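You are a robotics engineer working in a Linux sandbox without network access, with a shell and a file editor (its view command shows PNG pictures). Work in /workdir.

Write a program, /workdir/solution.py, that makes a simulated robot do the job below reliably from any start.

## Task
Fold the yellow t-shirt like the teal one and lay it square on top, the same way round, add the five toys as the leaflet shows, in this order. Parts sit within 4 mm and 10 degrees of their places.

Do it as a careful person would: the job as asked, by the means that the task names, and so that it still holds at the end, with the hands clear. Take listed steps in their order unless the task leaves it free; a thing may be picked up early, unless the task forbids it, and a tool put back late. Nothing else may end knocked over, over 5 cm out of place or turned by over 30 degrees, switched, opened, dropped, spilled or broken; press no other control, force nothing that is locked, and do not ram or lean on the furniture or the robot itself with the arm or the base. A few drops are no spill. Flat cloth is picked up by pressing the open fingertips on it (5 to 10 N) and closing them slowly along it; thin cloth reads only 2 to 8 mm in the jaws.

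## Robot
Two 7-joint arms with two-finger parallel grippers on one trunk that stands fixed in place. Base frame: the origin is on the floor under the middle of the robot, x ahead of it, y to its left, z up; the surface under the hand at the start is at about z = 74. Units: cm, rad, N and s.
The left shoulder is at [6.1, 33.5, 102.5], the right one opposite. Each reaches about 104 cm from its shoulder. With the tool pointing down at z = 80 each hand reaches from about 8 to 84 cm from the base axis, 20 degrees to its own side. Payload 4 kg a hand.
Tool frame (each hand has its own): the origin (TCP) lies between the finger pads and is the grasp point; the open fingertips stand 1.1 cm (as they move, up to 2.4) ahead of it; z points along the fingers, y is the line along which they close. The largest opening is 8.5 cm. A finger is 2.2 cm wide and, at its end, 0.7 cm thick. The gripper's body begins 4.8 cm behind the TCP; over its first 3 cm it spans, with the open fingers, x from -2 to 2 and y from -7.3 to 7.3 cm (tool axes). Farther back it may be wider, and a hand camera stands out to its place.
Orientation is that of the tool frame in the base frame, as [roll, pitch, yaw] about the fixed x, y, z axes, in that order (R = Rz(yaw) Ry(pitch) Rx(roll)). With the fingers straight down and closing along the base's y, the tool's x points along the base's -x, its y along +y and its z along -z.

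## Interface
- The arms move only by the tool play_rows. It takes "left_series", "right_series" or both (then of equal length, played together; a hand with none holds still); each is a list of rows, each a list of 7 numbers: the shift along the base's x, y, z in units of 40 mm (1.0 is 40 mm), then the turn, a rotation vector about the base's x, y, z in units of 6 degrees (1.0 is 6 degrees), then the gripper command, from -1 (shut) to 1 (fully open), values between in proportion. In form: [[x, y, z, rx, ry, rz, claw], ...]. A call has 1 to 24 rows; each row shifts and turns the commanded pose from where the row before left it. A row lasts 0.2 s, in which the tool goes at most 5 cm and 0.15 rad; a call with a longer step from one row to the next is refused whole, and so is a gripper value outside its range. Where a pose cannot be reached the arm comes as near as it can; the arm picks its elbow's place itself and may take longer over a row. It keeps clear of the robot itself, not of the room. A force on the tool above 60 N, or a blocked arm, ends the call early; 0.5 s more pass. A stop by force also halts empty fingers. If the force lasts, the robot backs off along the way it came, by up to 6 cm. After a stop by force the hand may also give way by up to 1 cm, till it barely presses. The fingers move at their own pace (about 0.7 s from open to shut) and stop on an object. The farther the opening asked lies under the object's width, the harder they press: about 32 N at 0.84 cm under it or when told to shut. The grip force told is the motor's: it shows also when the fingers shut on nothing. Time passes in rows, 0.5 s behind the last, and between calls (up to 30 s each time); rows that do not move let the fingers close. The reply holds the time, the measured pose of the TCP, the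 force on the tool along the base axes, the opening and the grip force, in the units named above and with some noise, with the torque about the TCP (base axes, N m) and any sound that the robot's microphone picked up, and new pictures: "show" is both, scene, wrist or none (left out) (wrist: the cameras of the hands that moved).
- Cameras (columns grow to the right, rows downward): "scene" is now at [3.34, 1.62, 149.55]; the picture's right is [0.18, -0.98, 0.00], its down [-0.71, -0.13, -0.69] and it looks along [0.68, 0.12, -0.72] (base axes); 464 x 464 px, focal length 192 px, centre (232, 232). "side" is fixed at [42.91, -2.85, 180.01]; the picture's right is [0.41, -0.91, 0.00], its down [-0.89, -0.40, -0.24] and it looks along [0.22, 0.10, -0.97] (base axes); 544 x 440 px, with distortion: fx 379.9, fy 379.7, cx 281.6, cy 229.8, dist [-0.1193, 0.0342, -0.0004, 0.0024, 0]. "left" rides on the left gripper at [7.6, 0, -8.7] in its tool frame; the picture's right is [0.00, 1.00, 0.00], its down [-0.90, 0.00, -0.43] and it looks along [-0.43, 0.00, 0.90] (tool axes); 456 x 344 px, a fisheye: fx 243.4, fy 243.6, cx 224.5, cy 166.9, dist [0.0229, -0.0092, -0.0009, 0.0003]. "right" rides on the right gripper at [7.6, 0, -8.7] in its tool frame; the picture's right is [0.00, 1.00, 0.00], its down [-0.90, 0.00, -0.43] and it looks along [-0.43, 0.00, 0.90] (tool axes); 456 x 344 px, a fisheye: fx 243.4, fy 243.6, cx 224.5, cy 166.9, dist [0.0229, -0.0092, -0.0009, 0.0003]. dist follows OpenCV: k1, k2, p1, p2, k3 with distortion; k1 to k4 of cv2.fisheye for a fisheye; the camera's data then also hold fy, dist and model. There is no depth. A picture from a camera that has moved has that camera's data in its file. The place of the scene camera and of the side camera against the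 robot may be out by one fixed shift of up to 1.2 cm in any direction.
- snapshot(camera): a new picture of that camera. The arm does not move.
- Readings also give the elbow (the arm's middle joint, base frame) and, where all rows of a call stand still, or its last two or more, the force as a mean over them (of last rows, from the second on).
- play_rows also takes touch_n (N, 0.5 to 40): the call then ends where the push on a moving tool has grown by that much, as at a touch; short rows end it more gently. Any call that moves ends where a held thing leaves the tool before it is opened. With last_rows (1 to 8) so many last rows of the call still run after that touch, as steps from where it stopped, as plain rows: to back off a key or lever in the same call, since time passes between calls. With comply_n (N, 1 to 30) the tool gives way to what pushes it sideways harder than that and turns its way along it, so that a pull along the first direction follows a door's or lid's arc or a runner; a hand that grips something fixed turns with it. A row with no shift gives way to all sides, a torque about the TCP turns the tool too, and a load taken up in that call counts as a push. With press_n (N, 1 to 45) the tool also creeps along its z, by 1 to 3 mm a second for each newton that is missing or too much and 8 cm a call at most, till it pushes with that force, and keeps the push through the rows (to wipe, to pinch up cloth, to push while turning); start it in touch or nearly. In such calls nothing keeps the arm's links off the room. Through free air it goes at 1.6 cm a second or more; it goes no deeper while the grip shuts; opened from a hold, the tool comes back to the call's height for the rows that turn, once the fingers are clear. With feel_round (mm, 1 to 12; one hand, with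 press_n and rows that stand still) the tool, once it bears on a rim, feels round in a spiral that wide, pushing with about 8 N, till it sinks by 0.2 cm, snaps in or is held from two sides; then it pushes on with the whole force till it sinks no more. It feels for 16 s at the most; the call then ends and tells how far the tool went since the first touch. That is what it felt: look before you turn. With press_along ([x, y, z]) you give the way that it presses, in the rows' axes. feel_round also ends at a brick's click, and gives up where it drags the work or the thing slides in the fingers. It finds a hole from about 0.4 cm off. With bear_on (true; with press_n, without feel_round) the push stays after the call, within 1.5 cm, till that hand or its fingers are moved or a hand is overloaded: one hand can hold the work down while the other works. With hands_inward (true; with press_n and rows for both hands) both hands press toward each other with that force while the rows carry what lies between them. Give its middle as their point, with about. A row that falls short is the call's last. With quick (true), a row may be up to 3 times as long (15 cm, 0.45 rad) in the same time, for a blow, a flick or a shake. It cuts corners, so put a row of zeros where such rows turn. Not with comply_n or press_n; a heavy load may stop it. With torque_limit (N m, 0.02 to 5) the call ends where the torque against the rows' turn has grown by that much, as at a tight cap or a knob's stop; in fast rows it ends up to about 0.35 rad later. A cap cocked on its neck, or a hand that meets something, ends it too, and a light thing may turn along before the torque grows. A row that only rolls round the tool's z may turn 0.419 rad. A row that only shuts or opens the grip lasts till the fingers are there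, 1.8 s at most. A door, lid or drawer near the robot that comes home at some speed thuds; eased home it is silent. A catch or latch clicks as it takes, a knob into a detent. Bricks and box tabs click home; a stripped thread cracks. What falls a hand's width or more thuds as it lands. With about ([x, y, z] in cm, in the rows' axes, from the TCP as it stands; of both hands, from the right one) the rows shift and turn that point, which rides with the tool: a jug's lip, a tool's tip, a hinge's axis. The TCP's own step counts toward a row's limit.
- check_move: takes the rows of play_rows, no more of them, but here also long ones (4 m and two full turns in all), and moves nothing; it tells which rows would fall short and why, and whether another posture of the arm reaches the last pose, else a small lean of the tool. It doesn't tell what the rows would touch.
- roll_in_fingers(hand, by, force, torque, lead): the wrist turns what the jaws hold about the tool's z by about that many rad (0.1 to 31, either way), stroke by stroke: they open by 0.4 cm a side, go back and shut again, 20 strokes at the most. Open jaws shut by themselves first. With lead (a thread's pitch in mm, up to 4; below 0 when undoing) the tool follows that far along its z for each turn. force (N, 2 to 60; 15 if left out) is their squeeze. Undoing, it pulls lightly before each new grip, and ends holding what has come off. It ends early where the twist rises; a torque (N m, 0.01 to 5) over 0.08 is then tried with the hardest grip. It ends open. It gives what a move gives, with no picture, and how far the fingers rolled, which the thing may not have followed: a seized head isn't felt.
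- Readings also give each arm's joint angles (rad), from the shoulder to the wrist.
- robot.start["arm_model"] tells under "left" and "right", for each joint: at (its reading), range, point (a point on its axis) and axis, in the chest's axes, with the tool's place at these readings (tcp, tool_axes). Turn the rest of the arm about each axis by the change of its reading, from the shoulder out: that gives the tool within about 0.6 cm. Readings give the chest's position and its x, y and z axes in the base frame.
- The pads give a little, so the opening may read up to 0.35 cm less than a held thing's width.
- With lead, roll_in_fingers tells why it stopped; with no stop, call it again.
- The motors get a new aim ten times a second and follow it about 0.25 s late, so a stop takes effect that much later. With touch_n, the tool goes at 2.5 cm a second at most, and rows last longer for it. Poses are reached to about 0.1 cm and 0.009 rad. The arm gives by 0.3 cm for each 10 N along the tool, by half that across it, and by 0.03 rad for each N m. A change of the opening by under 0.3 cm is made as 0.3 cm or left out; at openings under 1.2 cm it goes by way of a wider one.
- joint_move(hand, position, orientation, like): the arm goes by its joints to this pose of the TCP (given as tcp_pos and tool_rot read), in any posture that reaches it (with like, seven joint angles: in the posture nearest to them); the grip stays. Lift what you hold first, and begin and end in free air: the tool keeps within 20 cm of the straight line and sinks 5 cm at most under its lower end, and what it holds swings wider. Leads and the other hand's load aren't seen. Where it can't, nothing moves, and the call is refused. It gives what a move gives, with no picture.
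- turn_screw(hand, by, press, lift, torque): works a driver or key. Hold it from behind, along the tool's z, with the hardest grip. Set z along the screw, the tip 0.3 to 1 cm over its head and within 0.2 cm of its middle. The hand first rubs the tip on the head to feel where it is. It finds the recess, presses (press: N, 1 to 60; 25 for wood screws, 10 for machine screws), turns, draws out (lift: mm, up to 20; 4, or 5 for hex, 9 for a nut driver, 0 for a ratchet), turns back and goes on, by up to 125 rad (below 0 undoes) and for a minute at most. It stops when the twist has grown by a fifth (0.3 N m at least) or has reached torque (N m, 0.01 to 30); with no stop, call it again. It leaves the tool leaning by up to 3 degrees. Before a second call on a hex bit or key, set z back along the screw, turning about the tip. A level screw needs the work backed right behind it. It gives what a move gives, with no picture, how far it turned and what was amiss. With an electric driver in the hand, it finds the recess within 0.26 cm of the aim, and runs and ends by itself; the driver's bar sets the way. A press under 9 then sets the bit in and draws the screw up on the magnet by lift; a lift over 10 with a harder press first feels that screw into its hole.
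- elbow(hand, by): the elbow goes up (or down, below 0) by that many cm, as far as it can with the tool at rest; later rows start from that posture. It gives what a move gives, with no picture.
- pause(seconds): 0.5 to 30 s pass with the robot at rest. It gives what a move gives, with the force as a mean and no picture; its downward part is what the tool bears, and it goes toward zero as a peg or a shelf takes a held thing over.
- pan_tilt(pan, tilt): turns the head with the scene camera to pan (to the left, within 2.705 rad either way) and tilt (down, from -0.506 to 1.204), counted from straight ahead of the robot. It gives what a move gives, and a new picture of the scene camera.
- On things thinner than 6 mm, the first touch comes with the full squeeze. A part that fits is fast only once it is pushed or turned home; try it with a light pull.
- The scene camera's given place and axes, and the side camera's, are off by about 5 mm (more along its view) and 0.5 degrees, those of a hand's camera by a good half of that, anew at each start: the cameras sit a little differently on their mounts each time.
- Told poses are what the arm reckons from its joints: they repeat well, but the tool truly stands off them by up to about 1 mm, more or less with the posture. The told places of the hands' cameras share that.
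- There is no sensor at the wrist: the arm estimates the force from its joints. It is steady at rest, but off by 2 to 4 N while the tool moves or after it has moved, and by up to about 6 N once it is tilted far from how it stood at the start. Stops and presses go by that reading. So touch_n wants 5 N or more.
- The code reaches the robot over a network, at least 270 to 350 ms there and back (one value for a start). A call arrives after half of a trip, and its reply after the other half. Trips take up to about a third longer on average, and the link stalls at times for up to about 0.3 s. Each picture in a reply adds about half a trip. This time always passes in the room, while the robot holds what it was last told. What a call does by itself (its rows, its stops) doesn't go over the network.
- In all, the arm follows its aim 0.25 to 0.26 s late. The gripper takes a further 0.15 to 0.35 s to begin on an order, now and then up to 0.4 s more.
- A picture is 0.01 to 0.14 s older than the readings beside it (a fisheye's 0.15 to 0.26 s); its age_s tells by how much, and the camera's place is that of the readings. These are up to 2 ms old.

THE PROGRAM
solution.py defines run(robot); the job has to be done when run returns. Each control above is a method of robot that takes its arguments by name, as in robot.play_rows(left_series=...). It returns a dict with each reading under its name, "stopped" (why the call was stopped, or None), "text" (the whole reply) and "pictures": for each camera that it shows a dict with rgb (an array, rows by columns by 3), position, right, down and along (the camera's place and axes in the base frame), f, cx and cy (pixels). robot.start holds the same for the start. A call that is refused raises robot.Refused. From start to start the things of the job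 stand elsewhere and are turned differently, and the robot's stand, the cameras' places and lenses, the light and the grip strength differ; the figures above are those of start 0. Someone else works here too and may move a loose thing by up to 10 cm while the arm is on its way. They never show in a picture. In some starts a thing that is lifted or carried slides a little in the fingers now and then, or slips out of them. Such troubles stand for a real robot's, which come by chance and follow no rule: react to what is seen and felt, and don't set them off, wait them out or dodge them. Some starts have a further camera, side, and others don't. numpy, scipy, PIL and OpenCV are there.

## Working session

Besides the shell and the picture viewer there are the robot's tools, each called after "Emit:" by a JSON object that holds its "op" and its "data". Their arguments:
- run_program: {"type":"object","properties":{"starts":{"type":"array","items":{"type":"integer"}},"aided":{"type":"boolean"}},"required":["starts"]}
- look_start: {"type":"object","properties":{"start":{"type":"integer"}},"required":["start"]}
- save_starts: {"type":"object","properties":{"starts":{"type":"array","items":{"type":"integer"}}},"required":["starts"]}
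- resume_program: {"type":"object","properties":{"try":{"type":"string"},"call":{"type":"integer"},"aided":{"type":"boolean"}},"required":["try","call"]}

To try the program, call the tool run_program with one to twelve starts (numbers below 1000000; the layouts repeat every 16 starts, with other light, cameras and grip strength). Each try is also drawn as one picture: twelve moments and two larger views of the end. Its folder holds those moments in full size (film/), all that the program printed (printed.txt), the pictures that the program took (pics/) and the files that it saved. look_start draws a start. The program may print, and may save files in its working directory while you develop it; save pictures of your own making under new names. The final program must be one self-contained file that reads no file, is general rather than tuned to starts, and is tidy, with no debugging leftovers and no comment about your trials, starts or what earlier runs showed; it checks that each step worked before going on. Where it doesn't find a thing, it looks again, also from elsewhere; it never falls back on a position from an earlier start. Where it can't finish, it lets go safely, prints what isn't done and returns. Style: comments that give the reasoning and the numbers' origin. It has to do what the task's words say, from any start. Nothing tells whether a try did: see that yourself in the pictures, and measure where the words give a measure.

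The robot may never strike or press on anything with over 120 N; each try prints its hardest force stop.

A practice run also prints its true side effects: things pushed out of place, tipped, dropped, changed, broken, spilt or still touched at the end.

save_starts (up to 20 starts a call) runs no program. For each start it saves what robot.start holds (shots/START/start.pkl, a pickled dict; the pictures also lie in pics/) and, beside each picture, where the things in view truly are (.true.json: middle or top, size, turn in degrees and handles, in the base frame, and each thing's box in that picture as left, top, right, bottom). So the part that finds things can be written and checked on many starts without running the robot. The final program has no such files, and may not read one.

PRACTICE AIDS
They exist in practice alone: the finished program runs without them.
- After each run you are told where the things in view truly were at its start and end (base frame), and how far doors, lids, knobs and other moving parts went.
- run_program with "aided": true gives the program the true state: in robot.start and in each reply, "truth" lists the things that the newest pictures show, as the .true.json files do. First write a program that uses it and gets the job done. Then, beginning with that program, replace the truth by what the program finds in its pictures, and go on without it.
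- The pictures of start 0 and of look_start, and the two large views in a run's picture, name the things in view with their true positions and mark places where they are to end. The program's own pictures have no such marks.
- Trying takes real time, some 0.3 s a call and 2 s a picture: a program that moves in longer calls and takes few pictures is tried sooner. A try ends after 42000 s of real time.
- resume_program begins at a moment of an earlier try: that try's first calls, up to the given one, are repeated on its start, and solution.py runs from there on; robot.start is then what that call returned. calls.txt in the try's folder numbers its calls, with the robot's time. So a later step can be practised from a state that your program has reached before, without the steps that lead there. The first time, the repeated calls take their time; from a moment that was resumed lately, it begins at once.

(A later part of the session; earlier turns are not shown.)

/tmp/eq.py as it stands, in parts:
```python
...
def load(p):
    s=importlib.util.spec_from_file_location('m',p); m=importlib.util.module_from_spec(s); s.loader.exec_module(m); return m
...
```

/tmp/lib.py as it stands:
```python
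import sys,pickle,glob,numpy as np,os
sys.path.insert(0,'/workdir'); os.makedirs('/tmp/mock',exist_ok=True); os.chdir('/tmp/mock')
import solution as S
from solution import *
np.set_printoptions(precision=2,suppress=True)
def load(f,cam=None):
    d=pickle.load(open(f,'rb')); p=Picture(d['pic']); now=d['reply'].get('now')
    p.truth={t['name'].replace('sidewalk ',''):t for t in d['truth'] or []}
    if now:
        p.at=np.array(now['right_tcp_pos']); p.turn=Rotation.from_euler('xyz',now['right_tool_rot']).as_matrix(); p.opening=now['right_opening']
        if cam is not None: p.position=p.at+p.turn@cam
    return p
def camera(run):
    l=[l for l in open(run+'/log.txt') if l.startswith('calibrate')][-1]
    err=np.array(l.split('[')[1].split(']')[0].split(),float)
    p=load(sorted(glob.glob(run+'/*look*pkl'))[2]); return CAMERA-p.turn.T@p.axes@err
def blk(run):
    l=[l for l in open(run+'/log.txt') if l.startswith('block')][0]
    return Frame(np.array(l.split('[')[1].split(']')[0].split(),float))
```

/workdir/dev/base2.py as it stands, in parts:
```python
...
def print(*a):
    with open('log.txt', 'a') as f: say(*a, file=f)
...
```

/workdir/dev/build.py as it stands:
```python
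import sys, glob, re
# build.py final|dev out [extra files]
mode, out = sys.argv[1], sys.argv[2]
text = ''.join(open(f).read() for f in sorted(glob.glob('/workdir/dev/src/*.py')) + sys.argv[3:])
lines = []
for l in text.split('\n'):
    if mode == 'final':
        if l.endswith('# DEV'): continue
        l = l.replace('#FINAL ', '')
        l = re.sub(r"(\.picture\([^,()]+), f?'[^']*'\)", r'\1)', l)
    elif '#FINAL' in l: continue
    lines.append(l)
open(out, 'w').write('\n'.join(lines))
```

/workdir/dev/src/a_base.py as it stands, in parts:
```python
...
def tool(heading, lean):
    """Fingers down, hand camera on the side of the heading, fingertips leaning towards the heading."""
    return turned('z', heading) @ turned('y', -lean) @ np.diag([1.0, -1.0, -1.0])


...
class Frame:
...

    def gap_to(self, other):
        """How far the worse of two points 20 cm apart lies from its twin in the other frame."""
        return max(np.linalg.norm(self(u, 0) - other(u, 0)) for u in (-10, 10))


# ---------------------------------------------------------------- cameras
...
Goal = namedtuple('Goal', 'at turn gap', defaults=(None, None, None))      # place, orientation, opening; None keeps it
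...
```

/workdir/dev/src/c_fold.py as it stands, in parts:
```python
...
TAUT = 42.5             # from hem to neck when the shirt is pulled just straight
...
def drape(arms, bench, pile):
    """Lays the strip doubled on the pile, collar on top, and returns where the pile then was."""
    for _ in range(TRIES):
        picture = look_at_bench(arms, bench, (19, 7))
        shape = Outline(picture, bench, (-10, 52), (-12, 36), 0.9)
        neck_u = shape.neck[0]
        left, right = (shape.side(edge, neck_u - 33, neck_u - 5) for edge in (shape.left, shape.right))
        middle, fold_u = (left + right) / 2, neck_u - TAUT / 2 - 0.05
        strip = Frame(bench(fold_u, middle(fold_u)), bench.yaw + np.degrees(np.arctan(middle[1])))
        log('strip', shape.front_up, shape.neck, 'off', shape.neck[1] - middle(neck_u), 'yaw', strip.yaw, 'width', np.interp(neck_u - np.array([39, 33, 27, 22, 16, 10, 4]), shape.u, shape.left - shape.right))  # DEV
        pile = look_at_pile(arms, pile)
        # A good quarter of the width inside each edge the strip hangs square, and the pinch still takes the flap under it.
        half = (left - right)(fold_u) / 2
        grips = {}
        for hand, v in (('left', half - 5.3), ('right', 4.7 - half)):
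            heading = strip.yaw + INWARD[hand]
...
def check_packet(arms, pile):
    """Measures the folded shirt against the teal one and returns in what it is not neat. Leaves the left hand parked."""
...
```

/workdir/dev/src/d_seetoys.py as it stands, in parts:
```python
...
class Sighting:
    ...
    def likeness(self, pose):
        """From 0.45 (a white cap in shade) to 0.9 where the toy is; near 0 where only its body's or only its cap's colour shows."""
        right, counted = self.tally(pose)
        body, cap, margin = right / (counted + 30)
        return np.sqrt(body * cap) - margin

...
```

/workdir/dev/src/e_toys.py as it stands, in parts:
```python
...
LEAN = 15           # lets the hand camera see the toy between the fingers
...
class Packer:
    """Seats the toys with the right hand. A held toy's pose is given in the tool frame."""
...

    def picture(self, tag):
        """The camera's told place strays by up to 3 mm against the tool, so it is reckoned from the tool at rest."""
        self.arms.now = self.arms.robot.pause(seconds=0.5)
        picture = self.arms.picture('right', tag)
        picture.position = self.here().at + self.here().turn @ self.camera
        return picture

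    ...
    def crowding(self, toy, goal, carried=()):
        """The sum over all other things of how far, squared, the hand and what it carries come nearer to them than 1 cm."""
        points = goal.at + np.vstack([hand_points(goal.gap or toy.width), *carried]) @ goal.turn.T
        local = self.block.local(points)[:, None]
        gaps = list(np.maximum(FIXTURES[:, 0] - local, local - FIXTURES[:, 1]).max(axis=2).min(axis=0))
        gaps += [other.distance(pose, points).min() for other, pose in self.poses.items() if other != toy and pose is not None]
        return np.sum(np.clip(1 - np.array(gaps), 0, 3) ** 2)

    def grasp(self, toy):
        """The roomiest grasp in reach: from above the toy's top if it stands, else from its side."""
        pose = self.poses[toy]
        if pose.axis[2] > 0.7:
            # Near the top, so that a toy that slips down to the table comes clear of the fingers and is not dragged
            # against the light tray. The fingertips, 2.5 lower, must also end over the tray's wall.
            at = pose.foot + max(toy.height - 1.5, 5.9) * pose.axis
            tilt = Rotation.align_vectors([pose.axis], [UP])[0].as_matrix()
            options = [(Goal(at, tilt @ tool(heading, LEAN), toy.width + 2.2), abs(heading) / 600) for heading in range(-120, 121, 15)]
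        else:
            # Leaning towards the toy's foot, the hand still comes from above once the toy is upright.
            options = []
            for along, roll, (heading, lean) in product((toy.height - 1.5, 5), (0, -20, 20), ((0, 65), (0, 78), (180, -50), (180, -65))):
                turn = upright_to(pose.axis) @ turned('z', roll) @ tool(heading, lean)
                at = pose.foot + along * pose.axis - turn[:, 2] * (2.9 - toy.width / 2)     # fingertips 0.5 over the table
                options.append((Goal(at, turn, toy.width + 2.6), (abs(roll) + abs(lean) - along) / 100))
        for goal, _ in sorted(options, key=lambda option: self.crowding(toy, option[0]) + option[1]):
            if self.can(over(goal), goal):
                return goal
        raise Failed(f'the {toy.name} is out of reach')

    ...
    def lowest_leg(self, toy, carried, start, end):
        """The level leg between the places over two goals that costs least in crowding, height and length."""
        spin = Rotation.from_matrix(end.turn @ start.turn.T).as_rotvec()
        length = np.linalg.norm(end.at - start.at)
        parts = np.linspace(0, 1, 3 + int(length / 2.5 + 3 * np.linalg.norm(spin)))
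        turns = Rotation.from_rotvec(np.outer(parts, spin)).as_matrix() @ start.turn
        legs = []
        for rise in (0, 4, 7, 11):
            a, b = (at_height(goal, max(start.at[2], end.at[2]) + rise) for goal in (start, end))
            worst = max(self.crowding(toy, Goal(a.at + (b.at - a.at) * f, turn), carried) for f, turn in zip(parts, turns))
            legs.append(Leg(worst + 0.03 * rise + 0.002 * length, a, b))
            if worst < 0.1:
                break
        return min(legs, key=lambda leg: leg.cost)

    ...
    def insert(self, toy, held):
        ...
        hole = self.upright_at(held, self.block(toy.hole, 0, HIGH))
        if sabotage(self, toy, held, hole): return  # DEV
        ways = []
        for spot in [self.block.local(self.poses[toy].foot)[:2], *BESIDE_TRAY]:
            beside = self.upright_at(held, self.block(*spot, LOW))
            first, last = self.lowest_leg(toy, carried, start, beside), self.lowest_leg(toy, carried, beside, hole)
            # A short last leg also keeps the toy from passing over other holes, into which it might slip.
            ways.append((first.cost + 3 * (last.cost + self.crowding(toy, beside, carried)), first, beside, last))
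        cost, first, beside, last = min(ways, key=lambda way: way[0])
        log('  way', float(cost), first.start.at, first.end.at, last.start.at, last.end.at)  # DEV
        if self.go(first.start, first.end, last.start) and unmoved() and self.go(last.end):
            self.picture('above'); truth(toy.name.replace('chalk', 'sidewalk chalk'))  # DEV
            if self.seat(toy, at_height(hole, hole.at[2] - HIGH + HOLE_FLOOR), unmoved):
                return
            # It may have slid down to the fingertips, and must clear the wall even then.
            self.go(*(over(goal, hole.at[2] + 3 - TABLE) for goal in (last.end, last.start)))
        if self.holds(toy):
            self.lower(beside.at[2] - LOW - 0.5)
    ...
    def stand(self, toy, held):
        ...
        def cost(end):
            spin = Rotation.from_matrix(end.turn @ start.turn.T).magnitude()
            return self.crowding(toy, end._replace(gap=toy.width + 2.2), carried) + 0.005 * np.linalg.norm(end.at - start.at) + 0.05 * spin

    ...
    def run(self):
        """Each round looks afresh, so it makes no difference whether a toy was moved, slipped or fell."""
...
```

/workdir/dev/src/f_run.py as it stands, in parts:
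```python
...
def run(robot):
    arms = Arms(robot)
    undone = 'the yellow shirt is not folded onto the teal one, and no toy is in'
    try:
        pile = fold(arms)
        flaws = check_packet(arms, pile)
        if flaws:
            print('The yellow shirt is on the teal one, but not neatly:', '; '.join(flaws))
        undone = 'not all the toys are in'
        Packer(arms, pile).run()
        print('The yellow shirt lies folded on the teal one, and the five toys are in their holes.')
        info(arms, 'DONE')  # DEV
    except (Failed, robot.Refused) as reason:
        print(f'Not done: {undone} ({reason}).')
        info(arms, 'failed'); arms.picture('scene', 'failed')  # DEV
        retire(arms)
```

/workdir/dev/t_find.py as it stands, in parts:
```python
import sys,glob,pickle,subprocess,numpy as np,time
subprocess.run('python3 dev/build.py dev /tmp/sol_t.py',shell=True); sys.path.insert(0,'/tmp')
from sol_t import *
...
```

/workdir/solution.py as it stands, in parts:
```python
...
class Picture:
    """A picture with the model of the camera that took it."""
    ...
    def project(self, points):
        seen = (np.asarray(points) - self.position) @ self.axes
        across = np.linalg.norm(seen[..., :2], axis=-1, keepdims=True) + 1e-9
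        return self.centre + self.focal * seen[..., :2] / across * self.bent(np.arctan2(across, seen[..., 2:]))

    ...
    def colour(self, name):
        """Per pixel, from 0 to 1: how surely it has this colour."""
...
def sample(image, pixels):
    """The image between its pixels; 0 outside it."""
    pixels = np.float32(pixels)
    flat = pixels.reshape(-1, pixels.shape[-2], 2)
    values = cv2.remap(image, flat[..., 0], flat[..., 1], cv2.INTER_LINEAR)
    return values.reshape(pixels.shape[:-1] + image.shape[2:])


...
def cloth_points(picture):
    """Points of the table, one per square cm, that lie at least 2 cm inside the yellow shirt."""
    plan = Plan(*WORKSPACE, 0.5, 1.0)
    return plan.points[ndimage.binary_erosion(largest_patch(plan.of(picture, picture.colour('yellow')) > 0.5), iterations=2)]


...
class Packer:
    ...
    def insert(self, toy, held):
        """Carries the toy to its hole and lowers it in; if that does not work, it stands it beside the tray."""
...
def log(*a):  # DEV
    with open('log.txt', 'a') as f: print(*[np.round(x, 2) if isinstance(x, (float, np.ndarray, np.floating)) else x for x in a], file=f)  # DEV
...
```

```bash
cd /workdir; python3 - <<'EOF'
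import re
def sub(f,a,b):
    s=open(f).read(); assert s.count(a)==1,(f,a,s.count(a)); open(f,'w').write(s.replace(a,b))
sub('dev/src/c_fold.py',"neck_u - TAUT / 2 - 0.05","neck_u - TAUT / 2")
sub('dev/src/e_toys.py',"    def picture(self, tag):\n","    def picture(self, tag):  # DEV\n    #FINAL def picture(self):\n")
sub('dev/src/e_toys.py',"picture = self.arms.picture('right', tag)\n","picture = self.arms.picture('right', tag)  # DEV\n        #FINAL picture = self.arms.picture('right')\n")
sub('dev/src/e_toys.py',"        cost, first, beside, last = min(ways, key=lambda way: way[0])\n        log('  way', float(cost), first","        _, first, beside, last = min(ways, key=lambda way: way[0])\n        log('  way', float(_), first")
sub('dev/src/f_run.py',"""        flaws = check_packet(arms, pile)
        if flaws:
            print('The yellow shirt is on the teal one, but not neatly:', '; '.join(flaws))
        undone = 'not all the toys are in'
        Packer(arms, pile).run()
        print('The yellow shirt lies folded on the teal one, and the five toys are in their holes.')
""","""        flaws = check_packet(arms, pile)
        if flaws:
            print(f"Not done: the yellow shirt lies on the teal one, but not neatly ({'; '.join(flaws)}).")
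        else:
            print('The yellow shirt lies folded on the teal one.')
        undone = 'not all the toys are in'
        Packer(arms, pile).run()
        print('The five toys are in their holes.')
""")
sub('dev/build.py',"""        l = re.sub(r"(\\.picture\\([^,()]+), f?'[^']*'\\)", r'\\1)', l)\n""","""        l = re.sub(r"(\\.picture\\([^,()]+), f?'[^']*'\\)", r'\\1)', l)\n        l = re.sub(r"self\\.picture\\('[a-z]*'\\)", 'self.picture()', l)\n""")
EOF
python3 dev/build.py final solution.py; wc solution.py; grep -n "picture(" solution.py | grep -v "def \|Picture(" ; grep -n "DEV\|FINAL\|log(\|info(\|truth\|V\[" solution.py; awk 'length>130{print FILENAME": "FNR": "length}' solution.py
cat > /tmp/lint.py <<'EOF'
import ast,sys,builtins,symtable
src=open(sys.argv[1]).read(); tree=ast.parse(src)
top=symtable.symtable(src,'s','exec'); glob={s.get_name() for s in top.get_symbols() if s.is_assigned() or s.is_imported() or s.is_namespace()}
used=set()
def walk(t):
    for s in t.get_symbols():
        if s.is_global() and s.is_referenced():
            used.add(s.get_name())
            if s.get_name() not in glob and not hasattr(builtins,s.get_name()): print('undefined',s.get_name(),t.get_name())
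    if t.get_type()=='function':
        free=set()
        def fr(c):
            for k in c.get_children():
                free.update(x.get_name() for x in k.get_symbols() if x.is_free()); fr(k)
        fr(t)
        for s in t.get_symbols():
            if s.is_local() and not s.is_referenced() and s.get_name() not in free and s.get_name() not in('_','self','.0'): print('unused local',s.get_name(),t.get_name())
    for c in t.get_children(): walk(c)
walk(top); print('unused globals',glob-used-{s.get_name() for s in top.get_symbols() if s.is_referenced()})
attrs={n.attr for n in ast.walk(tree) if isinstance(n,ast.Attribute) and isinstance(n.ctx,ast.Load)}
print('unused methods',[n.name for c in ast.walk(tree) if isinstance(c,ast.ClassDef) for n in c.body if isinstance(n,ast.FunctionDef) and n.name not in attrs and not n.name.startswith('__')])
print('unread attrs',{n.attr for n in ast.walk(tree) if isinstance(n,ast.Attribute) and isinstance(n.ctx,ast.Store)}-attrs)
EOF
python3 /tmp/lint.py solution.py; python3 /tmp/eq.py /tmp/sol_old.py /workdir/solution.py 2>&1 | tail -12
```

```text
 1159  7786 60772 solution.py
423:    if has_moved(seen, [arms.picture(hand) for hand in HANDS]):
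458:    return arms.picture('left')
564:        found, fit = find_pile([arms.picture('right')], pile)
619:    shape = Outline(arms.picture('right'), pile, (-20, 20), (-18, 18), PACKET_EDGE)
645:        pictures = [arms.picture(camera) for camera in ('scene', *HANDS)]
918:        picture = self.arms.picture('right')
924:        return self.picture()
969:            sighting = Sighting(toy, [self.picture()])
978:        picture, hand = self.picture(), self.here()
980:        slopes = np.gradient(cv2.GaussianBlur(np.log(picture.rgb + 0.05), (0, 0), 1.5), axis=(0, 1))
solution.py: 786: 132
solution.py: 1001: 135
solution.py: 1005: 137
solution.py: 1102: 139
unused local first attempt
unused local h above
unused local h genexpr
unused local way let_go
unused local gap let_go
unused local ends let_go
unused local u both
unused local h both
unused local turn both
unused local circle rings
unused local change contrast
unused local lying search
unused local tilt grasp
unused globals {'run'}
unused methods ['gap_to']
unread attrs set()
diff 36 right_series (12, 7) (12, 7) 0.0010416724072115358
diff 39 left_series (13, 7) (13, 7) 5.123857630628947e-06
diff 39 right_series (13, 7) (13, 7) 5.123857630406903e-06
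[]
[]
40 40
diff 28 left_series (13, 7) (13, 7) 0.0009618597898892745
diff 29 right_series (10, 7) (10, 7) 0.0012495822731537487
diff 36 left_series (13, 7) (13, 7) 0.000961862541561942
diff 36 right_series (13, 7) (13, 7) 0.0009612143815225238
diff 39 left_series (14, 7) (14, 7) 1.0143751806523937e-05
diff 39 right_series (14, 7) (14, 7) 1.0143751807412116e-05
```

```bash
cd /workdir; python3 - <<'EOF'
def sub(f,a,b):
    s=open(f).read(); assert s.count(a)==1,(f,a,s.count(a)); open(f,'w').write(s.replace(a,b))
sub('dev/src/a_base.py','''
    def gap_to(self, other):
        """How far the worse of two points 20 cm apart lies from its twin in the other frame."""
        return max(np.linalg.norm(self(u, 0) - other(u, 0)) for u in (-10, 10))
''','')
sub('dev/src/d_seetoys.py','''"""From 0.45 (a white cap in shade) to 0.9 where the toy is; near 0 where only its body's or only its cap's colour shows."""''','''"""From 0.45 (a white cap in shade) to 0.9 where the toy is; near 0 where only one of its two colours shows."""''')
sub('dev/src/e_toys.py','''            options = [(Goal(at, tilt @ tool(heading, LEAN), toy.width + 2.2), abs(heading) / 600) for heading in range(-120, 121, 15)]''','''            options = [(Goal(at, tilt @ tool(heading, LEAN), toy.width + 2.2), abs(heading) / 600)
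                       for heading in range(-120, 121, 15)]''')
sub('dev/src/e_toys.py','''            for along, roll, (heading, lean) in product((toy.height - 1.5, 5), (0, -20, 20), ((0, 65), (0, 78), (180, -50), (180, -65))):''','''            slants = (0, 65), (0, 78), (180, -50), (180, -65)
            for along, roll, (heading, lean) in product((toy.height - 1.5, 5), (0, -20, 20), slants):''')
sub('dev/src/e_toys.py','''            return self.crowding(toy, end._replace(gap=toy.width + 2.2), carried) + 0.005 * np.linalg.norm(end.at - start.at) + 0.05 * spin''','''            length = np.linalg.norm(end.at - start.at)
            return self.crowding(toy, end._replace(gap=toy.width + 2.2), carried) + 0.005 * length + 0.05 * spin''')
EOF
python3 dev/build.py final solution.py; python3 -c "import solution"; python3 /tmp/lint.py solution.py | grep -v "unused local"; cp /tmp/eq.py /tmp/lint.py /tmp/lib.py dev/
```

```text
unused globals {'run'}
unused methods []
unread attrs set()
```

Emit:
{"op": "run_program", "data": {"starts": [208,209,210,212,213,214,217,218,219,220,221,223], "aided": false}}

```text
start 208: the program ran to its end; ended at 442 s after 233 calls; force stops 0; side effects: none; picture: runs/019_start208/film.png
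truly, at the start (base frame, cm): yellow t-shirt middle [77.9, 41.2, 74.2], its own corners (two of the hem, then the upper outer ends) [[54.2, 25.4, 74.2], [55.4, 58.7, 74.2], [90.2, 66.0, 74.3], [88.5, 15.6, 74.3]], the middle of its top edge [98.1, 40.5, 74.2], 100% lying open; bubble bottle middle [62.8, -26.8, 78.6], turned 46.0 degrees; kaleidoscope middle [76.6, -32.7, 79.2], turned 96.0 degrees; dough tub middle [51.0, -34.8, 77.3], turned 103.0 degrees; sidewalk chalk middle [72.3, -27.2, 78.5], turned -17.0 degrees; bead tube middle [64.9, -35.9, 77.9], turned -39.0 degrees; folded teal t-shirt middle [64.9, -2.3, 75.4], turned -90.0 degrees; gift tray middle [65.0, -5.5, 75.8], turned -90.0 degrees
truly, at the end (base frame, cm): yellow t-shirt middle [63.3, -1.9, 78.0], its own corners (two of the hem, then the upper outer ends) [[70.1, -1.3, 77.8], [70.4, -8.4, 78.8], [67.6, -0.1, 78.9], [70.7, -5.8, 78.1]], the middle of its top edge [73.7, -2.8, 77.0], 28% lying open; bubble bottle middle [53.7, -17.8, 79.0], turned 46.0 degrees; kaleidoscope middle [59.5, -17.7, 79.6], turned 97.0 degrees; dough tub middle [65.1, -17.8, 77.7], turned 102.0 degrees; sidewalk chalk middle [70.6, -17.7, 78.9], turned -17.0 degrees; bead tube middle [79.4, -24.6, 75.8], turned -89.0 degrees; gift tray middle [65.0, -5.5, 75.8], turned -90.0 degrees; gift tray leaflet middle [97.6, -9.5, 87.3], turned -102.0 degrees; folded teal t-shirt middle [64.9, -2.3, 75.4], turned -90.0 degrees
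Not done: the yellow shirt lies on the teal one, but not neatly (a part sticks out by 1.6 cm).
Not done: not all the toys are in (the bead tube is out of reach).

start 209: the program ran to its end; ended at 437 s after 200 calls; force stops 0; side effects: none; picture: runs/019_start209/film.png
truly, at the start (base frame, cm): yellow t-shirt middle [68.3, 42.2, 74.2], its own corners (two of the hem, then the upper outer ends) [[48.4, 21.8, 74.2], [42.6, 54.6, 74.2], [75.2, 69.1, 74.3], [84.0, 19.4, 74.3]], the middle of its top edge [88.3, 45.8, 74.2], 100% lying open; bubble bottle middle [49.7, -26.0, 78.6], turned -110.0 degrees; kaleidoscope middle [56.4, -28.3, 79.2], turned 142.0 degrees; dough tub middle [55.9, -39.9, 77.3], turned -31.0 degrees; sidewalk chalk middle [44.0, -27.5, 78.5], turned -125.0 degrees; bead tube middle [39.0, -38.1, 77.9], turned -78.0 degrees; folded teal t-shirt middle [54.9, -2.3, 75.4], turned -90.0 degrees; gift tray middle [55.0, -5.5, 75.8], turned -90.0 degrees
truly, at the end (base frame, cm): yellow t-shirt middle [53.7, -2.4, 78.0], its own corners (two of the hem, then the upper outer ends) [[61.4, -2.4, 78.3], [64.1, -8.1, 77.7], [55.6, 3.2, 77.4], [60.8, -8.3, 79.3]], the middle of its top edge [64.3, -3.5, 76.6], 26% lying open; bubble bottle middle [43.8, -17.7, 79.0], turned -110.0 degrees; kaleidoscope middle [49.5, -17.8, 79.6], turned 142.0 degrees; dough tub middle [55.0, -17.7, 77.7], turned -31.0 degrees; sidewalk chalk middle [60.6, -17.7, 78.9], turned -125.0 degrees; bead tube middle [66.3, -17.8, 78.3], turned -79.0 degrees; gift tray middle [55.0, -5.5, 75.8], turned -90.0 degrees; folded teal t-shirt middle [54.9, -2.3, 75.4], turned -90.0 degrees; gift tray leaflet middle [87.0, -12.2, 87.3],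 turned -101.0 degrees
The yellow shirt lies folded on the teal one.
The five toys are in their holes.

start 210: the program ran to its end; ended at 433 s after 200 calls; force stops 0; side effects: none; picture: runs/019_start210/film.png
truly, at the start (base frame, cm): yellow t-shirt middle [70.1, 43.5, 74.2], its own corners (two of the hem, then the upper outer ends) [[45.9, 28.3, 74.2], [48.0, 61.5, 74.2], [83.1, 68.0, 74.3], [80.0, 17.6, 74.3]], the middle of its top edge [90.3, 42.2, 74.2], 100% lying open; bubble bottle middle [67.3, -29.6, 78.6], turned 159.0 degrees; kaleidoscope middle [72.1, -36.3, 79.2], turned 60.0 degrees; dough tub middle [47.2, -28.9, 77.3], turned 53.0 degrees; sidewalk chalk middle [64.6, -41.2, 78.5], turned 164.0 degrees; bead tube middle [45.0, -38.3, 77.9], turned -122.0 degrees; folded teal t-shirt middle [59.9, -2.3, 75.4], turned -90.0 degrees; gift tray middle [60.0, -5.5, 75.8], turned -90.0 degrees
truly, at the end (base frame, cm): yellow t-shirt middle [58.8, -1.9, 78.0], its own corners (two of the hem, then the upper outer ends) [[65.4, -0.8, 77.4], [68.7, -10.3, 77.6], [61.5, 0.8, 78.9], [66.1, -4.7, 78.4]], the middle of its top edge [69.8, -2.0, 76.6], 28% lying open; bubble bottle middle [48.8, -17.8, 79.0], turned 159.0 degrees; kaleidoscope middle [54.4, -17.8, 79.6], turned 61.0 degrees; dough tub middle [60.1, -17.7, 77.7], turned 53.0 degrees; sidewalk chalk middle [65.6, -17.7, 78.9], turned 164.0 degrees; bead tube middle [71.2, -17.7, 78.3], turned -121.0 degrees; gift tray middle [60.0, -5.5, 75.8], turned -90.0 degrees; folded teal t-shirt middle [59.9, -2.3, 75.4], turned -90.0 degrees; gift tray leaflet middle [90.9, -13.1, 87.3], turned -76.0 degrees
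The yellow shirt lies folded on the teal one.
The five toys are in their holes.

start 212: the program ran to its end; ended at 449 s after 200 calls; force stops 0; side effects: none; picture: runs/019_start212/film.png
truly, at the start (base frame, cm): yellow t-shirt middle [65.6, 42.5, 74.2], its own corners (two of the hem, then the upper outer ends) [[42.8, 25.4, 74.2], [42.1, 58.6, 74.2], [76.5, 68.0, 74.3], [77.7, 17.6, 74.3]], the middle of its top edge [85.9, 43.0, 74.2], 100% lying open; bubble bottle middle [55.7, -39.6, 78.6], turned -25.0 degrees; kaleidoscope middle [64.1, -25.6, 79.2], turned 54.0 degrees; dough tub middle [46.0, -35.2, 77.3], turned 38.0 degrees; sidewalk chalk middle [70.8, -31.2, 78.5], turned 23.0 degrees; bead tube middle [55.1, -27.9, 77.9], turned 155.0 degrees; folded teal t-shirt middle [54.9, -2.3, 75.4], turned -90.0 degrees; gift tray middle [55.0, -5.5, 75.8], turned -90.0 degrees; smoke stack middle [74.0, -64.5, 75.5], turned -90.0 degrees
truly, at the end (base frame, cm): yellow t-shirt middle [54.0, -2.6, 77.9], its own corners (two of the hem, then the upper outer ends) [[60.9, -0.6, 77.1], [63.1, -6.6, 77.4], [58.4, -1.1, 78.2], [62.3, -6.2, 78.1]], the middle of its top edge [65.6, -2.5, 76.6], 29% lying open; bubble bottle middle [43.8, -17.8, 79.0], turned -26.0 degrees; kaleidoscope middle [49.3, -17.8, 79.6], turned 53.0 degrees; dough tub middle [55.1, -17.7, 77.7], turned 38.0 degrees; sidewalk chalk middle [60.6, -17.9, 78.9], turned 83.0 degrees; bead tube middle [66.2, -17.9, 78.3], turned 155.0 degrees; gift tray middle [55.0, -5.5, 75.8], turned -90.0 degrees; folded teal t-shirt middle [54.9, -2.3, 75.4], turned -90.0 degrees; gift tray leaflet middle [90.3, -8.2, 87.3], turned -85.0 degrees
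The yellow shirt lies folded on the teal one.
The five toys are in their holes.

start 213: the program ran to its end; ended at 135 s after 61 calls; force stops 0; side effects: none; picture: runs/019_start213/film.png
truly, at the start (base frame, cm): yellow t-shirt middle [72.8, 36.1, 74.2], its own corners (two of the hem, then the upper outer ends) [[50.2, 18.7, 74.2], [49.1, 52.0, 74.2], [83.5, 61.7, 74.3], [85.1, 11.3, 74.3]], the middle of its top edge [93.1, 36.8, 74.2], 100% lying open; bubble bottle middle [75.4, -45.8, 78.6], turned 70.0 degrees; kaleidoscope middle [46.2, -46.8, 79.2], turned 7.0 degrees; dough tub middle [58.5, -46.3, 77.3], turned 87.0 degrees; sidewalk chalk middle [54.4, -39.2, 78.5], turned -77.0 degrees; bead tube middle [73.0, -38.1, 77.9], turned 54.0 degrees; folded teal t-shirt middle [59.9, -12.3, 75.4], turned -90.0 degrees; gift tray middle [60.0, -15.5, 75.8], turned -90.0 degrees
truly, at the end (base frame, cm): yellow t-shirt middle [67.3, 20.4, 74.5], its own corners (two of the hem, then the upper outer ends) [[47.3, 29.9, 76.0], [44.5, 17.2, 74.2], [79.8, 23.3, 74.1], [78.6, 33.2, 75.5]], the middle of its top edge [86.8, 17.5, 74.2], 68% lying open; bubble bottle middle [75.4, -45.8, 78.6], turned 70.0 degrees; kaleidoscope middle [46.2, -46.8, 79.2], turned 7.0 degrees; dough tub middle [58.5, -46.3, 77.3], turned 87.0 degrees; sidewalk chalk middle [54.4, -39.2, 78.5], turned -77.0 degrees; bead tube middle [73.0, -38.1, 77.9], turned 54.0 degrees; folded teal t-shirt middle [59.9, -12.3, 75.4], turned -90.0 degrees
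Not done: the yellow shirt is not folded onto the teal one, and no toy is in (the half-folded shirt could not be picked up).

start 214: the program ran to its end; ended at 471 s after 224 calls; force stops 0; side effects: none; picture: runs/019_start214/film.png
truly, at the start (base frame, cm): yellow t-shirt middle [72.9, 40.0, 74.2], its own corners (two of the hem, then the upper outer ends) [[53.6, 19.0, 74.2], [46.9, 51.6, 74.2], [79.0, 67.0, 74.3], [89.2, 17.5, 74.3]], the middle of its top edge [92.7, 44.0, 74.2], 100% lying open; bubble bottle middle [69.4, -32.5, 78.6], turned -29.0 degrees; kaleidoscope middle [54.0, -36.0, 79.2], turned 122.0 degrees; dough tub middle [45.6, -32.4, 77.3], turned -59.0 degrees; sidewalk chalk middle [61.5, -30.1, 78.5], turned -133.0 degrees; bead tube middle [66.4, -40.9, 77.9], turned -54.0 degrees; folded teal t-shirt middle [59.9, -7.3, 75.4], turned -90.0 degrees; gift tray middle [60.0, -10.5, 75.8], turned -90.0 degrees
truly, at the end (base frame, cm): yellow t-shirt middle [58.8, -7.0, 78.0], its own corners (two of the hem, then the upper outer ends) [[66.2, -4.4, 77.0], [67.5, -11.4, 78.2], [61.5, -7.3, 77.1], [65.4, -11.5, 78.6]], the middle of its top edge [70.1, -7.0, 76.6], 28% lying open; bubble bottle middle [48.8, -22.8, 79.0], turned -29.0 degrees; kaleidoscope middle [54.5, -22.8, 79.6], turned 122.0 degrees; dough tub middle [60.0, -22.7, 77.7], turned -59.0 degrees; sidewalk chalk middle [65.5, -22.7, 78.9], turned -134.0 degrees; bead tube middle [71.3, -22.7, 78.3], turned -54.0 degrees; gift tray middle [60.0, -10.5, 75.8], turned -90.0 degrees; folded teal t-shirt middle [59.9, -7.3, 75.4], turned -90.0 degrees; gift tray leaflet middle [89.8, -19.9, 87.3], turned -84.0 degrees
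The yellow shirt lies folded on the teal one.
The five toys are in their holes.

start 217: the program ran to its end; ended at 451 s after 201 calls; force stops 0; side effects: none; picture: runs/019_start217/film.png
truly, at the start (base frame, cm): yellow t-shirt middle [73.8, 36.0, 74.2], its own corners (two of the hem, then the upper outer ends) [[50.2, 20.0, 74.2], [51.2, 53.3, 74.2], [86.0, 60.9, 74.3], [84.5, 10.4, 74.3]], the middle of its top edge [94.1, 35.4, 74.2], 100% lying open; bubble bottle middle [50.0, -30.4, 78.6], turned 4.0 degrees; kaleidoscope middle [59.1, -33.4, 79.2], turned 80.0 degrees; dough tub middle [64.9, -41.5, 77.3], turned -106.0 degrees; sidewalk chalk middle [72.1, -37.7, 78.5], turned -121.0 degrees; bead tube middle [79.3, -43.6, 77.9], turned -14.0 degrees; folded teal t-shirt middle [59.9, -7.3, 75.4], turned -90.0 degrees; gift tray middle [60.0, -10.5, 75.8], turned -90.0 degrees
truly, at the end (base frame, cm): yellow t-shirt middle [58.5, -7.4, 77.9], its own corners (two of the hem, then the upper outer ends) [[65.5, -3.3, 77.8], [68.4, -8.6, 76.9], [62.4, -2.2, 78.4], [64.4, -10.8, 78.7]], the middle of its top edge [69.5, -9.6, 76.6], 27% lying open; bubble bottle middle [48.7, -22.7, 79.0], turned 4.0 degrees; kaleidoscope middle [54.5, -22.7, 79.6], turned 80.0 degrees; dough tub middle [60.0, -22.8, 77.7], turned -105.0 degrees; sidewalk chalk middle [65.6, -22.8, 78.9], turned -121.0 degrees; bead tube middle [71.2, -22.7, 78.3], turned 1.0 degrees; gift tray middle [60.0, -10.5, 75.8], turned -90.0 degrees; folded teal t-shirt middle [59.9, -7.3, 75.4], turned -90.0 degrees; gift tray leaflet middle [91.7, -16.9, 87.3], turned -84.0 degrees
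The yellow shirt lies folded on the teal one.
The five toys are in their holes.

start 218: the program ran to its end; ended at 424 s after 200 calls; force stops 0; side effects: none; picture: runs/019_start218/film.png
truly, at the start (base frame, cm): yellow t-shirt middle [65.6, 34.9, 74.2], its own corners (two of the hem, then the upper outer ends) [[44.0, 16.3, 74.2], [41.1, 49.4, 74.2], [74.8, 61.0, 74.3], [79.2, 10.7, 74.3]], the middle of its top edge [85.8, 36.7, 74.2], 100% lying open; bubble bottle middle [43.9, -43.8, 78.6], turned 7.0 degrees; kaleidoscope middle [59.9, -39.1, 79.2], turned -76.0 degrees; dough tub middle [69.2, -39.3, 77.3], turned -31.0 degrees; sidewalk chalk middle [49.1, -33.1, 78.5], turned -129.0 degrees; bead tube middle [55.1, -31.6, 77.9], turned -43.0 degrees; folded teal t-shirt middle [54.9, -7.3, 75.4], turned -90.0 degrees; gift tray middle [55.0, -10.5, 75.8], turned -90.0 degrees; smoke stack middle [74.0, -69.5, 75.5], turned -90.0 degrees
truly, at the end (base frame, cm): yellow t-shirt middle [53.8, -7.5, 78.0], its own corners (two of the hem, then the upper outer ends) [[60.4, -4.7, 77.4], [63.0, -13.7, 77.4], [59.1, -5.0, 78.6], [61.7, -9.6, 77.9]], the middle of its top edge [65.2, -8.1, 76.6], 29% lying open; bubble bottle middle [43.8, -22.9, 79.0], turned 8.0 degrees; kaleidoscope middle [49.5, -22.9, 79.6], turned -80.0 degrees; dough tub middle [54.9, -22.8, 77.7], turned 14.0 degrees; sidewalk chalk middle [60.5, -22.7, 78.9], turned -130.0 degrees; bead tube middle [66.3, -22.7, 78.3], turned -43.0 degrees; gift tray middle [55.0, -10.5, 75.8], turned -90.0 degrees; folded teal t-shirt middle [54.9, -7.3, 75.4], turned -90.0 degrees; gift tray leaflet middle [91.8, -18.4, 87.3], turned -95.0 degrees
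The yellow shirt lies folded on the teal one.
The five toys are in their holes.

start 219: the program ran to its end; ended at 410 s after 200 calls; force stops 0; side effects: none; picture: runs/019_start219/film.png
truly, at the start (base frame, cm): yellow t-shirt middle [75.4, 28.4, 74.2], its own corners (two of the hem, then the upper outer ends) [[51.4, 13.0, 74.2], [53.2, 46.2, 74.2], [88.2, 53.0, 74.3], [85.6, 2.6, 74.3]], the middle of its top edge [95.7, 27.3, 74.2], 100% lying open; bubble bottle middle [51.0, -45.7, 78.6], turned -57.0 degrees; kaleidoscope middle [71.0, -46.6, 79.2], turned 56.0 degrees; dough tub middle [60.3, -43.7, 77.3], turned -53.0 degrees; sidewalk chalk middle [50.8, -52.1, 78.5], turned -1.0 degrees; bead tube middle [67.7, -55.6, 77.9], turned 83.0 degrees; folded teal t-shirt middle [64.9, -17.3, 75.4], turned -90.0 degrees
truly, at the end (base frame, cm): yellow t-shirt middle [64.4, -17.4, 78.0], its own corners (two of the hem, then the upper outer ends) [[71.5, -16.4, 77.7], [72.8, -19.8, 78.4], [68.1, -14.2, 78.2], [71.2, -22.0, 78.4]], the middle of its top edge [75.3, -17.3, 76.7], 27% lying open; bubble bottle middle [53.9, -32.7, 79.0], turned -58.0 degrees; kaleidoscope middle [59.4, -32.9, 79.6], turned 56.0 degrees; dough tub middle [65.0, -32.8, 77.7], turned -53.0 degrees; sidewalk chalk middle [70.6, -32.8, 78.9], turned -1.0 degrees; bead tube middle [76.2, -32.8, 78.3], turned 83.0 degrees; gift tray middle [65.0, -20.5, 75.8], turned -90.0 degrees; folded teal t-shirt middle [64.9, -17.3, 75.4], turned -90.0 degrees; gift tray leaflet middle [97.3, -28.3, 87.3], turned -74.0 degrees
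The yellow shirt lies folded on the teal one.
The five toys are in their holes.

start 220: the program ran to its end; ended at 468 s after 205 calls; force stops 0; side effects: none; picture: runs/019_start220/film.png
truly, at the start (base frame, cm): yellow t-shirt middle [56.4, 43.8, 74.2], its own corners (two of the hem, then the upper outer ends) [[32.2, 28.7, 74.2], [34.4, 61.9, 74.2], [69.5, 68.2, 74.3], [66.2, 17.9, 74.3]], the middle of its top edge [76.6, 42.4, 74.2], 100% lying open; bubble bottle middle [36.9, -30.4, 78.6], turned 52.0 degrees; kaleidoscope middle [43.7, -30.7, 79.2], turned -13.0 degrees; dough tub middle [63.3, -26.4, 77.3], turned -156.0 degrees; sidewalk chalk middle [59.1, -33.3, 78.5], turned 97.0 degrees; bead tube middle [53.4, -26.1, 77.9], turned -117.0 degrees; gift tray middle [50.0, -5.5, 75.8], turned -90.0 degrees; folded teal t-shirt middle [49.9, -2.3, 75.4], turned -90.0 degrees; gift tray leaflet middle [83.8, -14.6, 87.3], turned -102.0 degrees; smoke stack middle [69.0, -64.5, 75.5], turned -90.0 degrees
truly, at the end (base frame, cm): yellow t-shirt middle [48.4, -2.3, 77.9], its own corners (two of the hem, then the upper outer ends) [[55.4, 1.0, 77.4], [57.4, -7.9, 78.3], [52.6, -0.5, 77.6], [55.6, -5.9, 78.1]], the middle of its top edge [59.7, -3.5, 76.6], 29% lying open; bubble bottle middle [38.8, -17.9, 79.0], turned 52.0 degrees; kaleidoscope middle [44.4, -17.9, 79.6], turned -13.0 degrees; dough tub middle [50.1, -17.9, 77.7], turned -155.0 degrees; sidewalk chalk middle [55.6, -17.8, 78.9], turned 97.0 degrees; bead tube middle [61.3, -17.8, 78.3], turned -116.0 degrees; gift tray middle [50.0, -5.5, 75.8], turned -90.0 degrees; folded teal t-shirt middle [49.9, -2.3, 75.4], turned -90.0 degrees;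 gift tray leaflet middle [83.8, -14.6, 87.3], turned -102.0 degrees
The yellow shirt lies folded on the teal one.
The five toys are in their holes.

start 221: the program ran to its end; ended at 451 s after 201 calls; force stops 0; side effects: none; picture: runs/019_start221/film.png
truly, at the start (base frame, cm): yellow t-shirt middle [59.9, 46.6, 74.2], its own corners (two of the hem, then the upper outer ends) [[37.0, 29.6, 74.2], [36.5, 62.9, 74.2], [71.0, 72.0, 74.3], [71.7, 21.6, 74.3]], the middle of its top edge [80.2, 46.9, 74.2], 100% lying open; bubble bottle middle [72.1, -35.1, 78.6], turned -16.0 degrees; kaleidoscope middle [52.8, -26.3, 79.2], turned -175.0 degrees; dough tub middle [38.7, -28.2, 77.3], turned -15.0 degrees; sidewalk chalk middle [35.4, -34.0, 78.5], turned 68.0 degrees; bead tube middle [59.8, -30.8, 77.9], turned 9.0 degrees; folded teal t-shirt middle [49.9, 2.7, 75.4], turned -90.0 degrees; gift tray middle [50.0, -0.5, 75.8], turned -90.0 degrees; gift tray leaflet middle [82.0, -7.7, 87.3], turned -108.0 degrees
truly, at the end (base frame, cm): yellow t-shirt middle [49.3, 2.5, 78.0], its own corners (two of the hem, then the upper outer ends) [[56.2, 6.7, 76.9], [58.0, -1.8, 77.2], [53.5, 7.4, 78.4], [55.4, -1.5, 78.9]], the middle of its top edge [59.9, 0.3, 76.6], 26% lying open; bubble bottle middle [38.9, -12.8, 79.0], turned -30.0 degrees; kaleidoscope middle [44.5, -12.8, 79.6], turned -174.0 degrees; dough tub middle [50.1, -12.6, 77.7], turned -30.0 degrees; sidewalk chalk middle [55.6, -12.6, 78.9], turned 68.0 degrees; bead tube middle [61.2, -12.6, 78.3], turned 10.0 degrees; gift tray middle [50.0, -0.4, 75.8], turned -90.0 degrees; folded teal t-shirt middle [49.9, 2.7, 75.4], turned -90.0 degrees; gift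 tray leaflet middle [82.0, -7.7, 87.3], turned -108.0 degrees
Not done: the yellow shirt lies on the teal one, but not neatly (its collar is off the middle by 2.8 cm).
The five toys are in their holes.

start 223: the program ran to its end; ended at 415 s after 200 calls; force stops 0; side effects: none; picture: runs/019_start223/film.png
truly, at the start (base frame, cm): yellow t-shirt middle [64.4, 29.7, 74.2], its own corners (two of the hem, then the upper outer ends) [[43.2, 10.6, 74.2], [39.6, 43.7, 74.2], [73.1, 56.0, 74.3], [78.5, 5.9, 74.3]], the middle of its top edge [84.6, 31.9, 74.2], 100% lying open; bubble bottle middle [48.7, -44.6, 78.6], turned 177.0 degrees; kaleidoscope middle [68.2, -49.3, 79.2], turned 10.0 degrees; dough tub middle [41.5, -48.0, 77.3], turned 76.0 degrees; sidewalk chalk middle [71.7, -43.6, 78.5], turned 67.0 degrees; bead tube middle [57.5, -47.8, 77.9], turned -150.0 degrees; folded teal t-shirt middle [54.9, -17.3, 75.4], turned -90.0 degrees; gift tray middle [55.0, -20.5, 75.8], turned -90.0 degrees
truly, at the end (base frame, cm): yellow t-shirt middle [54.1, -16.8, 78.0], its own corners (two of the hem, then the upper outer ends) [[61.3, -15.5, 77.6], [64.3, -21.6, 77.6], [56.9, -11.8, 77.8], [60.7, -21.7, 79.1]], the middle of its top edge [64.4, -18.6, 76.7], 26% lying open; bubble bottle middle [43.8, -32.9, 79.0], turned 177.0 degrees; kaleidoscope middle [49.5, -32.8, 79.6], turned 10.0 degrees; dough tub middle [55.1, -32.8, 77.7], turned 77.0 degrees; sidewalk chalk middle [60.7, -32.8, 78.9], turned 127.0 degrees; bead tube middle [66.3, -32.8, 78.3], turned -150.0 degrees; gift tray middle [55.0, -20.5, 75.8], turned -90.0 degrees; folded teal t-shirt middle [54.9, -17.3, 75.4], turned -90.0 degrees; gift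 tray leaflet middle [88.1, -30.3, 87.3], turned -82.0 degrees
The yellow shirt lies folded on the teal one.
The five toys are in their holes.
```

```bash
cd /workdir; ls runs/019_start208/pics | grep png | tr '\n' ' '; echo; ls runs/019_start213/pics | grep png | tr '\n' ' '; echo; cat runs/019_start213/calls.txt | tr '\n' ';'; cat dev/mont.py
```

```text
000_left.png 000_right.png 000_scene.png 000_side.png 007_right.png 011_left.png 016_left.png 017_right.png 032_left.png 040_left.png 041_right.png 062_left.png 065_right.png 071_left.png 072_right.png 085_right.png 089_right.png 092_right.png 096_right.png 099_right.png 103_right.png 106_right.png 111_right.png 118_right.png 121_right.png 128_right.png 132_right.png 135_right.png 140_right.png 146_right.png 150_right.png 156_right.png 160_right.png 163_right.png 167_right.png 174_right.png 177_right.png 184_right.png 187_right.png 190_right.png 195_right.png 201_right.png 204_right.png 211_right.png 214_right.png 217_right.png 222_right.png 228_right.png 234_right.png 237_right.png 240_right.png 243_right.png 247_right.png 
000_left.png 000_right.png 000_scene.png 000_side.png 007_right.png 011_left.png 017_left.png 018_right.png 032_left.png 039_left.png 040_right.png 045_left.png 051_left.png 053_right.png 058_left.png 064_left.png 065_right.png 071_left.png 077_left.png 078_right.png 
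1 8.3 s joint_move;2 15.7 s joint_move;3 17.5 s joint_move;4 18.8 s play_rows;5 19.2 s snapshot;6 22.1 s play_rows;7 24.4 s play_rows;8 24.8 s snapshot;9 28.6 s play_rows;10 32.1 s play_rows;11 34.2 s play_rows;12 34.6 s snapshot;13 35.1 s snapshot;14 36.5 s play_rows;15 38.0 s play_rows;16 44.0 s play_rows;17 45.8 s play_rows;18 49.8 s play_rows;19 54.9 s play_rows;20 58.5 s play_rows;21 62.0 s play_rows;22 64.8 s play_rows;23 65.1 s snapshot;24 65.7 s check_move;25 68.4 s play_rows;26 72.6 s play_rows;27 74.0 s play_rows;28 74.5 s snapshot;29 75.1 s snapshot;30 76.8 s play_rows;31 80.7 s play_rows;32 83.5 s play_rows;33 83.9 s snapshot;34 84.5 s check_move;35 87.2 s play_rows;36 90.7 s play_rows;37 92.1 s play_rows;38 92.5 s snapshot;39 93.0 s snapshot;40 94.8 s play_rows;41 98.3 s play_rows;42 101.2 s play_rows;43 101.7 s snapshot;44 102.3 s check_move;45 105.0 s play_rows;46 108.1 s play_rows;47 109.6 s play_rows;48 110.0 s snapshot;49 110.7 s snapshot;50 112.4 s play_rows;51 116.2 s play_rows;52 119.1 s play_rows;53 119.5 s snapshot;54 120.2 s check_move;55 122.9 s play_rows;56 126.9 s play_rows;57 128.2 s play_rows;58 128.6 s snapshot;59 129.2 s snapshot;60 130.9 s play_rows;61 135.2 s play_rows;import sys,cv2,numpy as np
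# usage: mont.py out cols scale rot180 files...
out,cols,sc,rot=sys.argv[1],int(sys.argv[2]),float(sys.argv[3]),int(sys.argv[4])
ims=[]
for f in sys.argv[5:]:
    if f.endswith('.pkl'):
        import pickle; im=pickle.load(open(f,'rb'))['pic']['rgb'][:,:,::-1].copy()
    else: im=cv2.imread(f)
    if rot: im=im[::-1,::-1].copy()
    im=cv2.resize(im,None,fx=sc,fy=sc,interpolation=cv2.INTER_CUBIC if sc>=1 else cv2.INTER_AREA)
    cv2.putText(im,f.split('/')[-1][:-4],(5,16),0,0.5,(0,0,255),1)
    ims.append(im)
H=max(i.shape[0] for i in ims);W=max(i.shape[1] for i in ims)
rows=(len(ims)+cols-1)//cols
o=np.zeros((rows*H,cols*W,3),np.uint8)
for k,i in enumerate(ims): o[k//cols*H:k//cols*H+i.shape[0],k%cols*W:k%cols*W+i.shape[1]]=i
cv2.imwrite(out,o)
```

View /workdir/runs/019_start213/film.png

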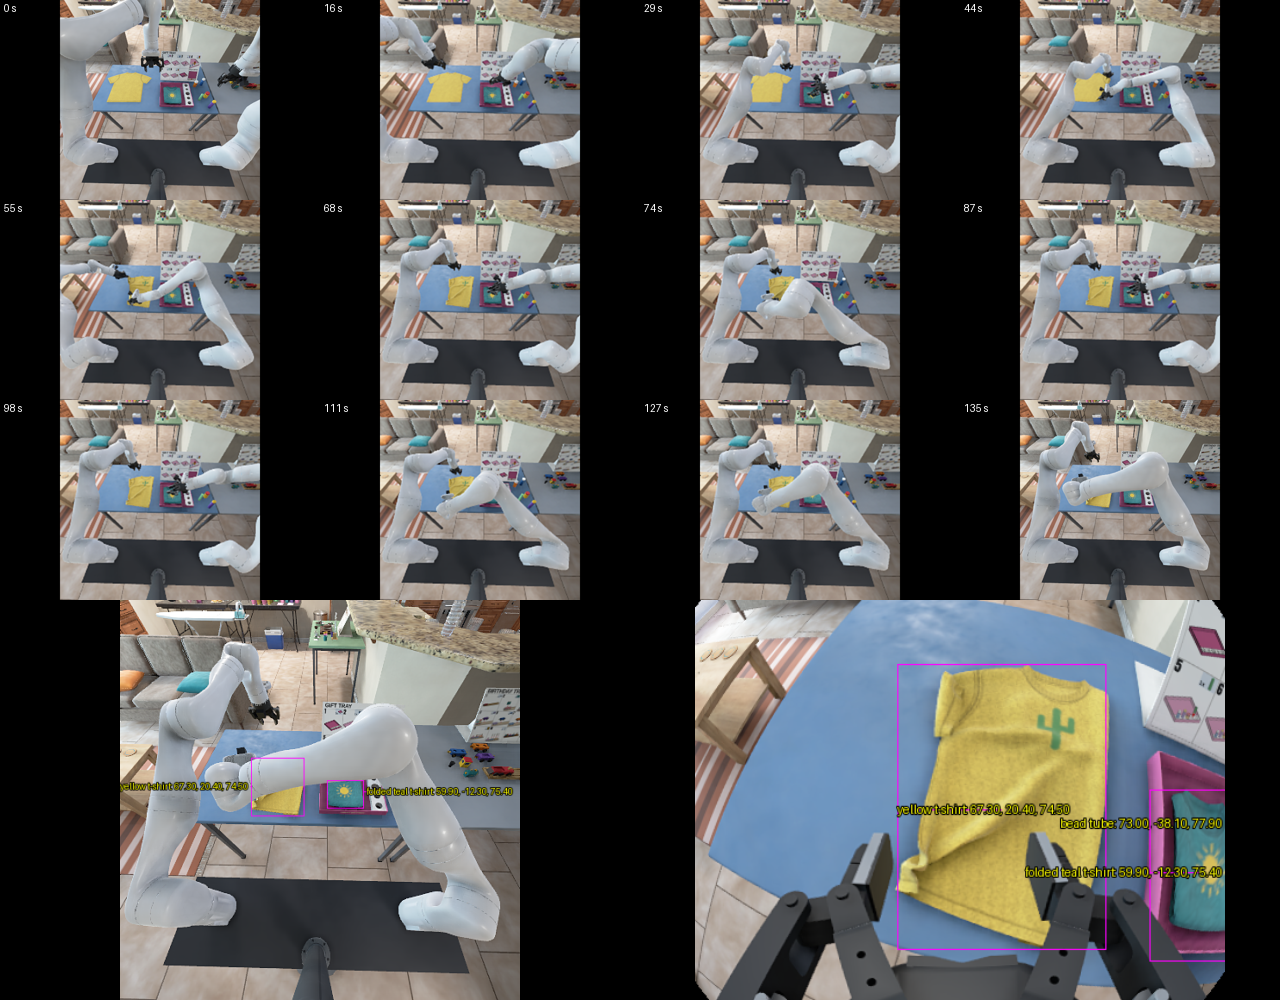

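```bash
cd /workdir; cat runs/019_start213/pics/040_right.json | head -c 900; echo; cat > dev/lib2.py <<'EOF'
import sys,json,glob,cv2,numpy as np
sys.path.insert(0,'/workdir')
import solution as S
def data(f):
    d=json.load(open(f[:-4]+'.json')); d['rgb']=cv2.imread(f)[:,:,::-1].copy(); return d
def pic(f): return S.Picture(data(f))
EOF
python3 - <<'EOF'
import sys; sys.path.insert(0,'/workdir/dev')
from lib2 import *
d='/workdir/runs/019_start213/pics/'
pts=S.cloth_points(pic(d+'032_left.png')); out=[]
for f in ('032_left','039_left','040_right'):
    p=pic(d+f+'.png'); px=p.project(pts); b=S.sample(p.colour('table'),px)>0.5; print(f,b.sum(),len(pts))
    im=cv2.resize(cv2.imread(d+f+'.png'),None,fx=1.5,fy=1.5)
    for q,k in zip(px,b): cv2.circle(im,tuple(np.int32(q*1.5).tolist()),2 if k else 1,(0,0,255) if k else (0,120,0),-1)
    if b.any(): i=np.int32(px[b]); print(p.hsv[i[:,1],i[:,0]].mean(0))
    out.append(im)
cv2.imwrite('/workdir/view/a.png',np.hstack(out))
EOF
```

```text
{"position": [47.32, 25.14, 91.91], "right": [0.262, -0.965, 0.0019], "down": [-0.8908, -0.2426, -0.3842], "along": [0.3712, 0.099, -0.9232], "f": 243.4, "cx": 224.5, "cy": 166.9, "fy": 243.6, "dist": [0.0229, -0.0092, -0.0009, 0.0003], "model": "fisheye", "age_s": 0.193}
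032_left 0 768
039_left 44 768
[210.18883      0.2921019    0.24992494]
040_right 0 768
```

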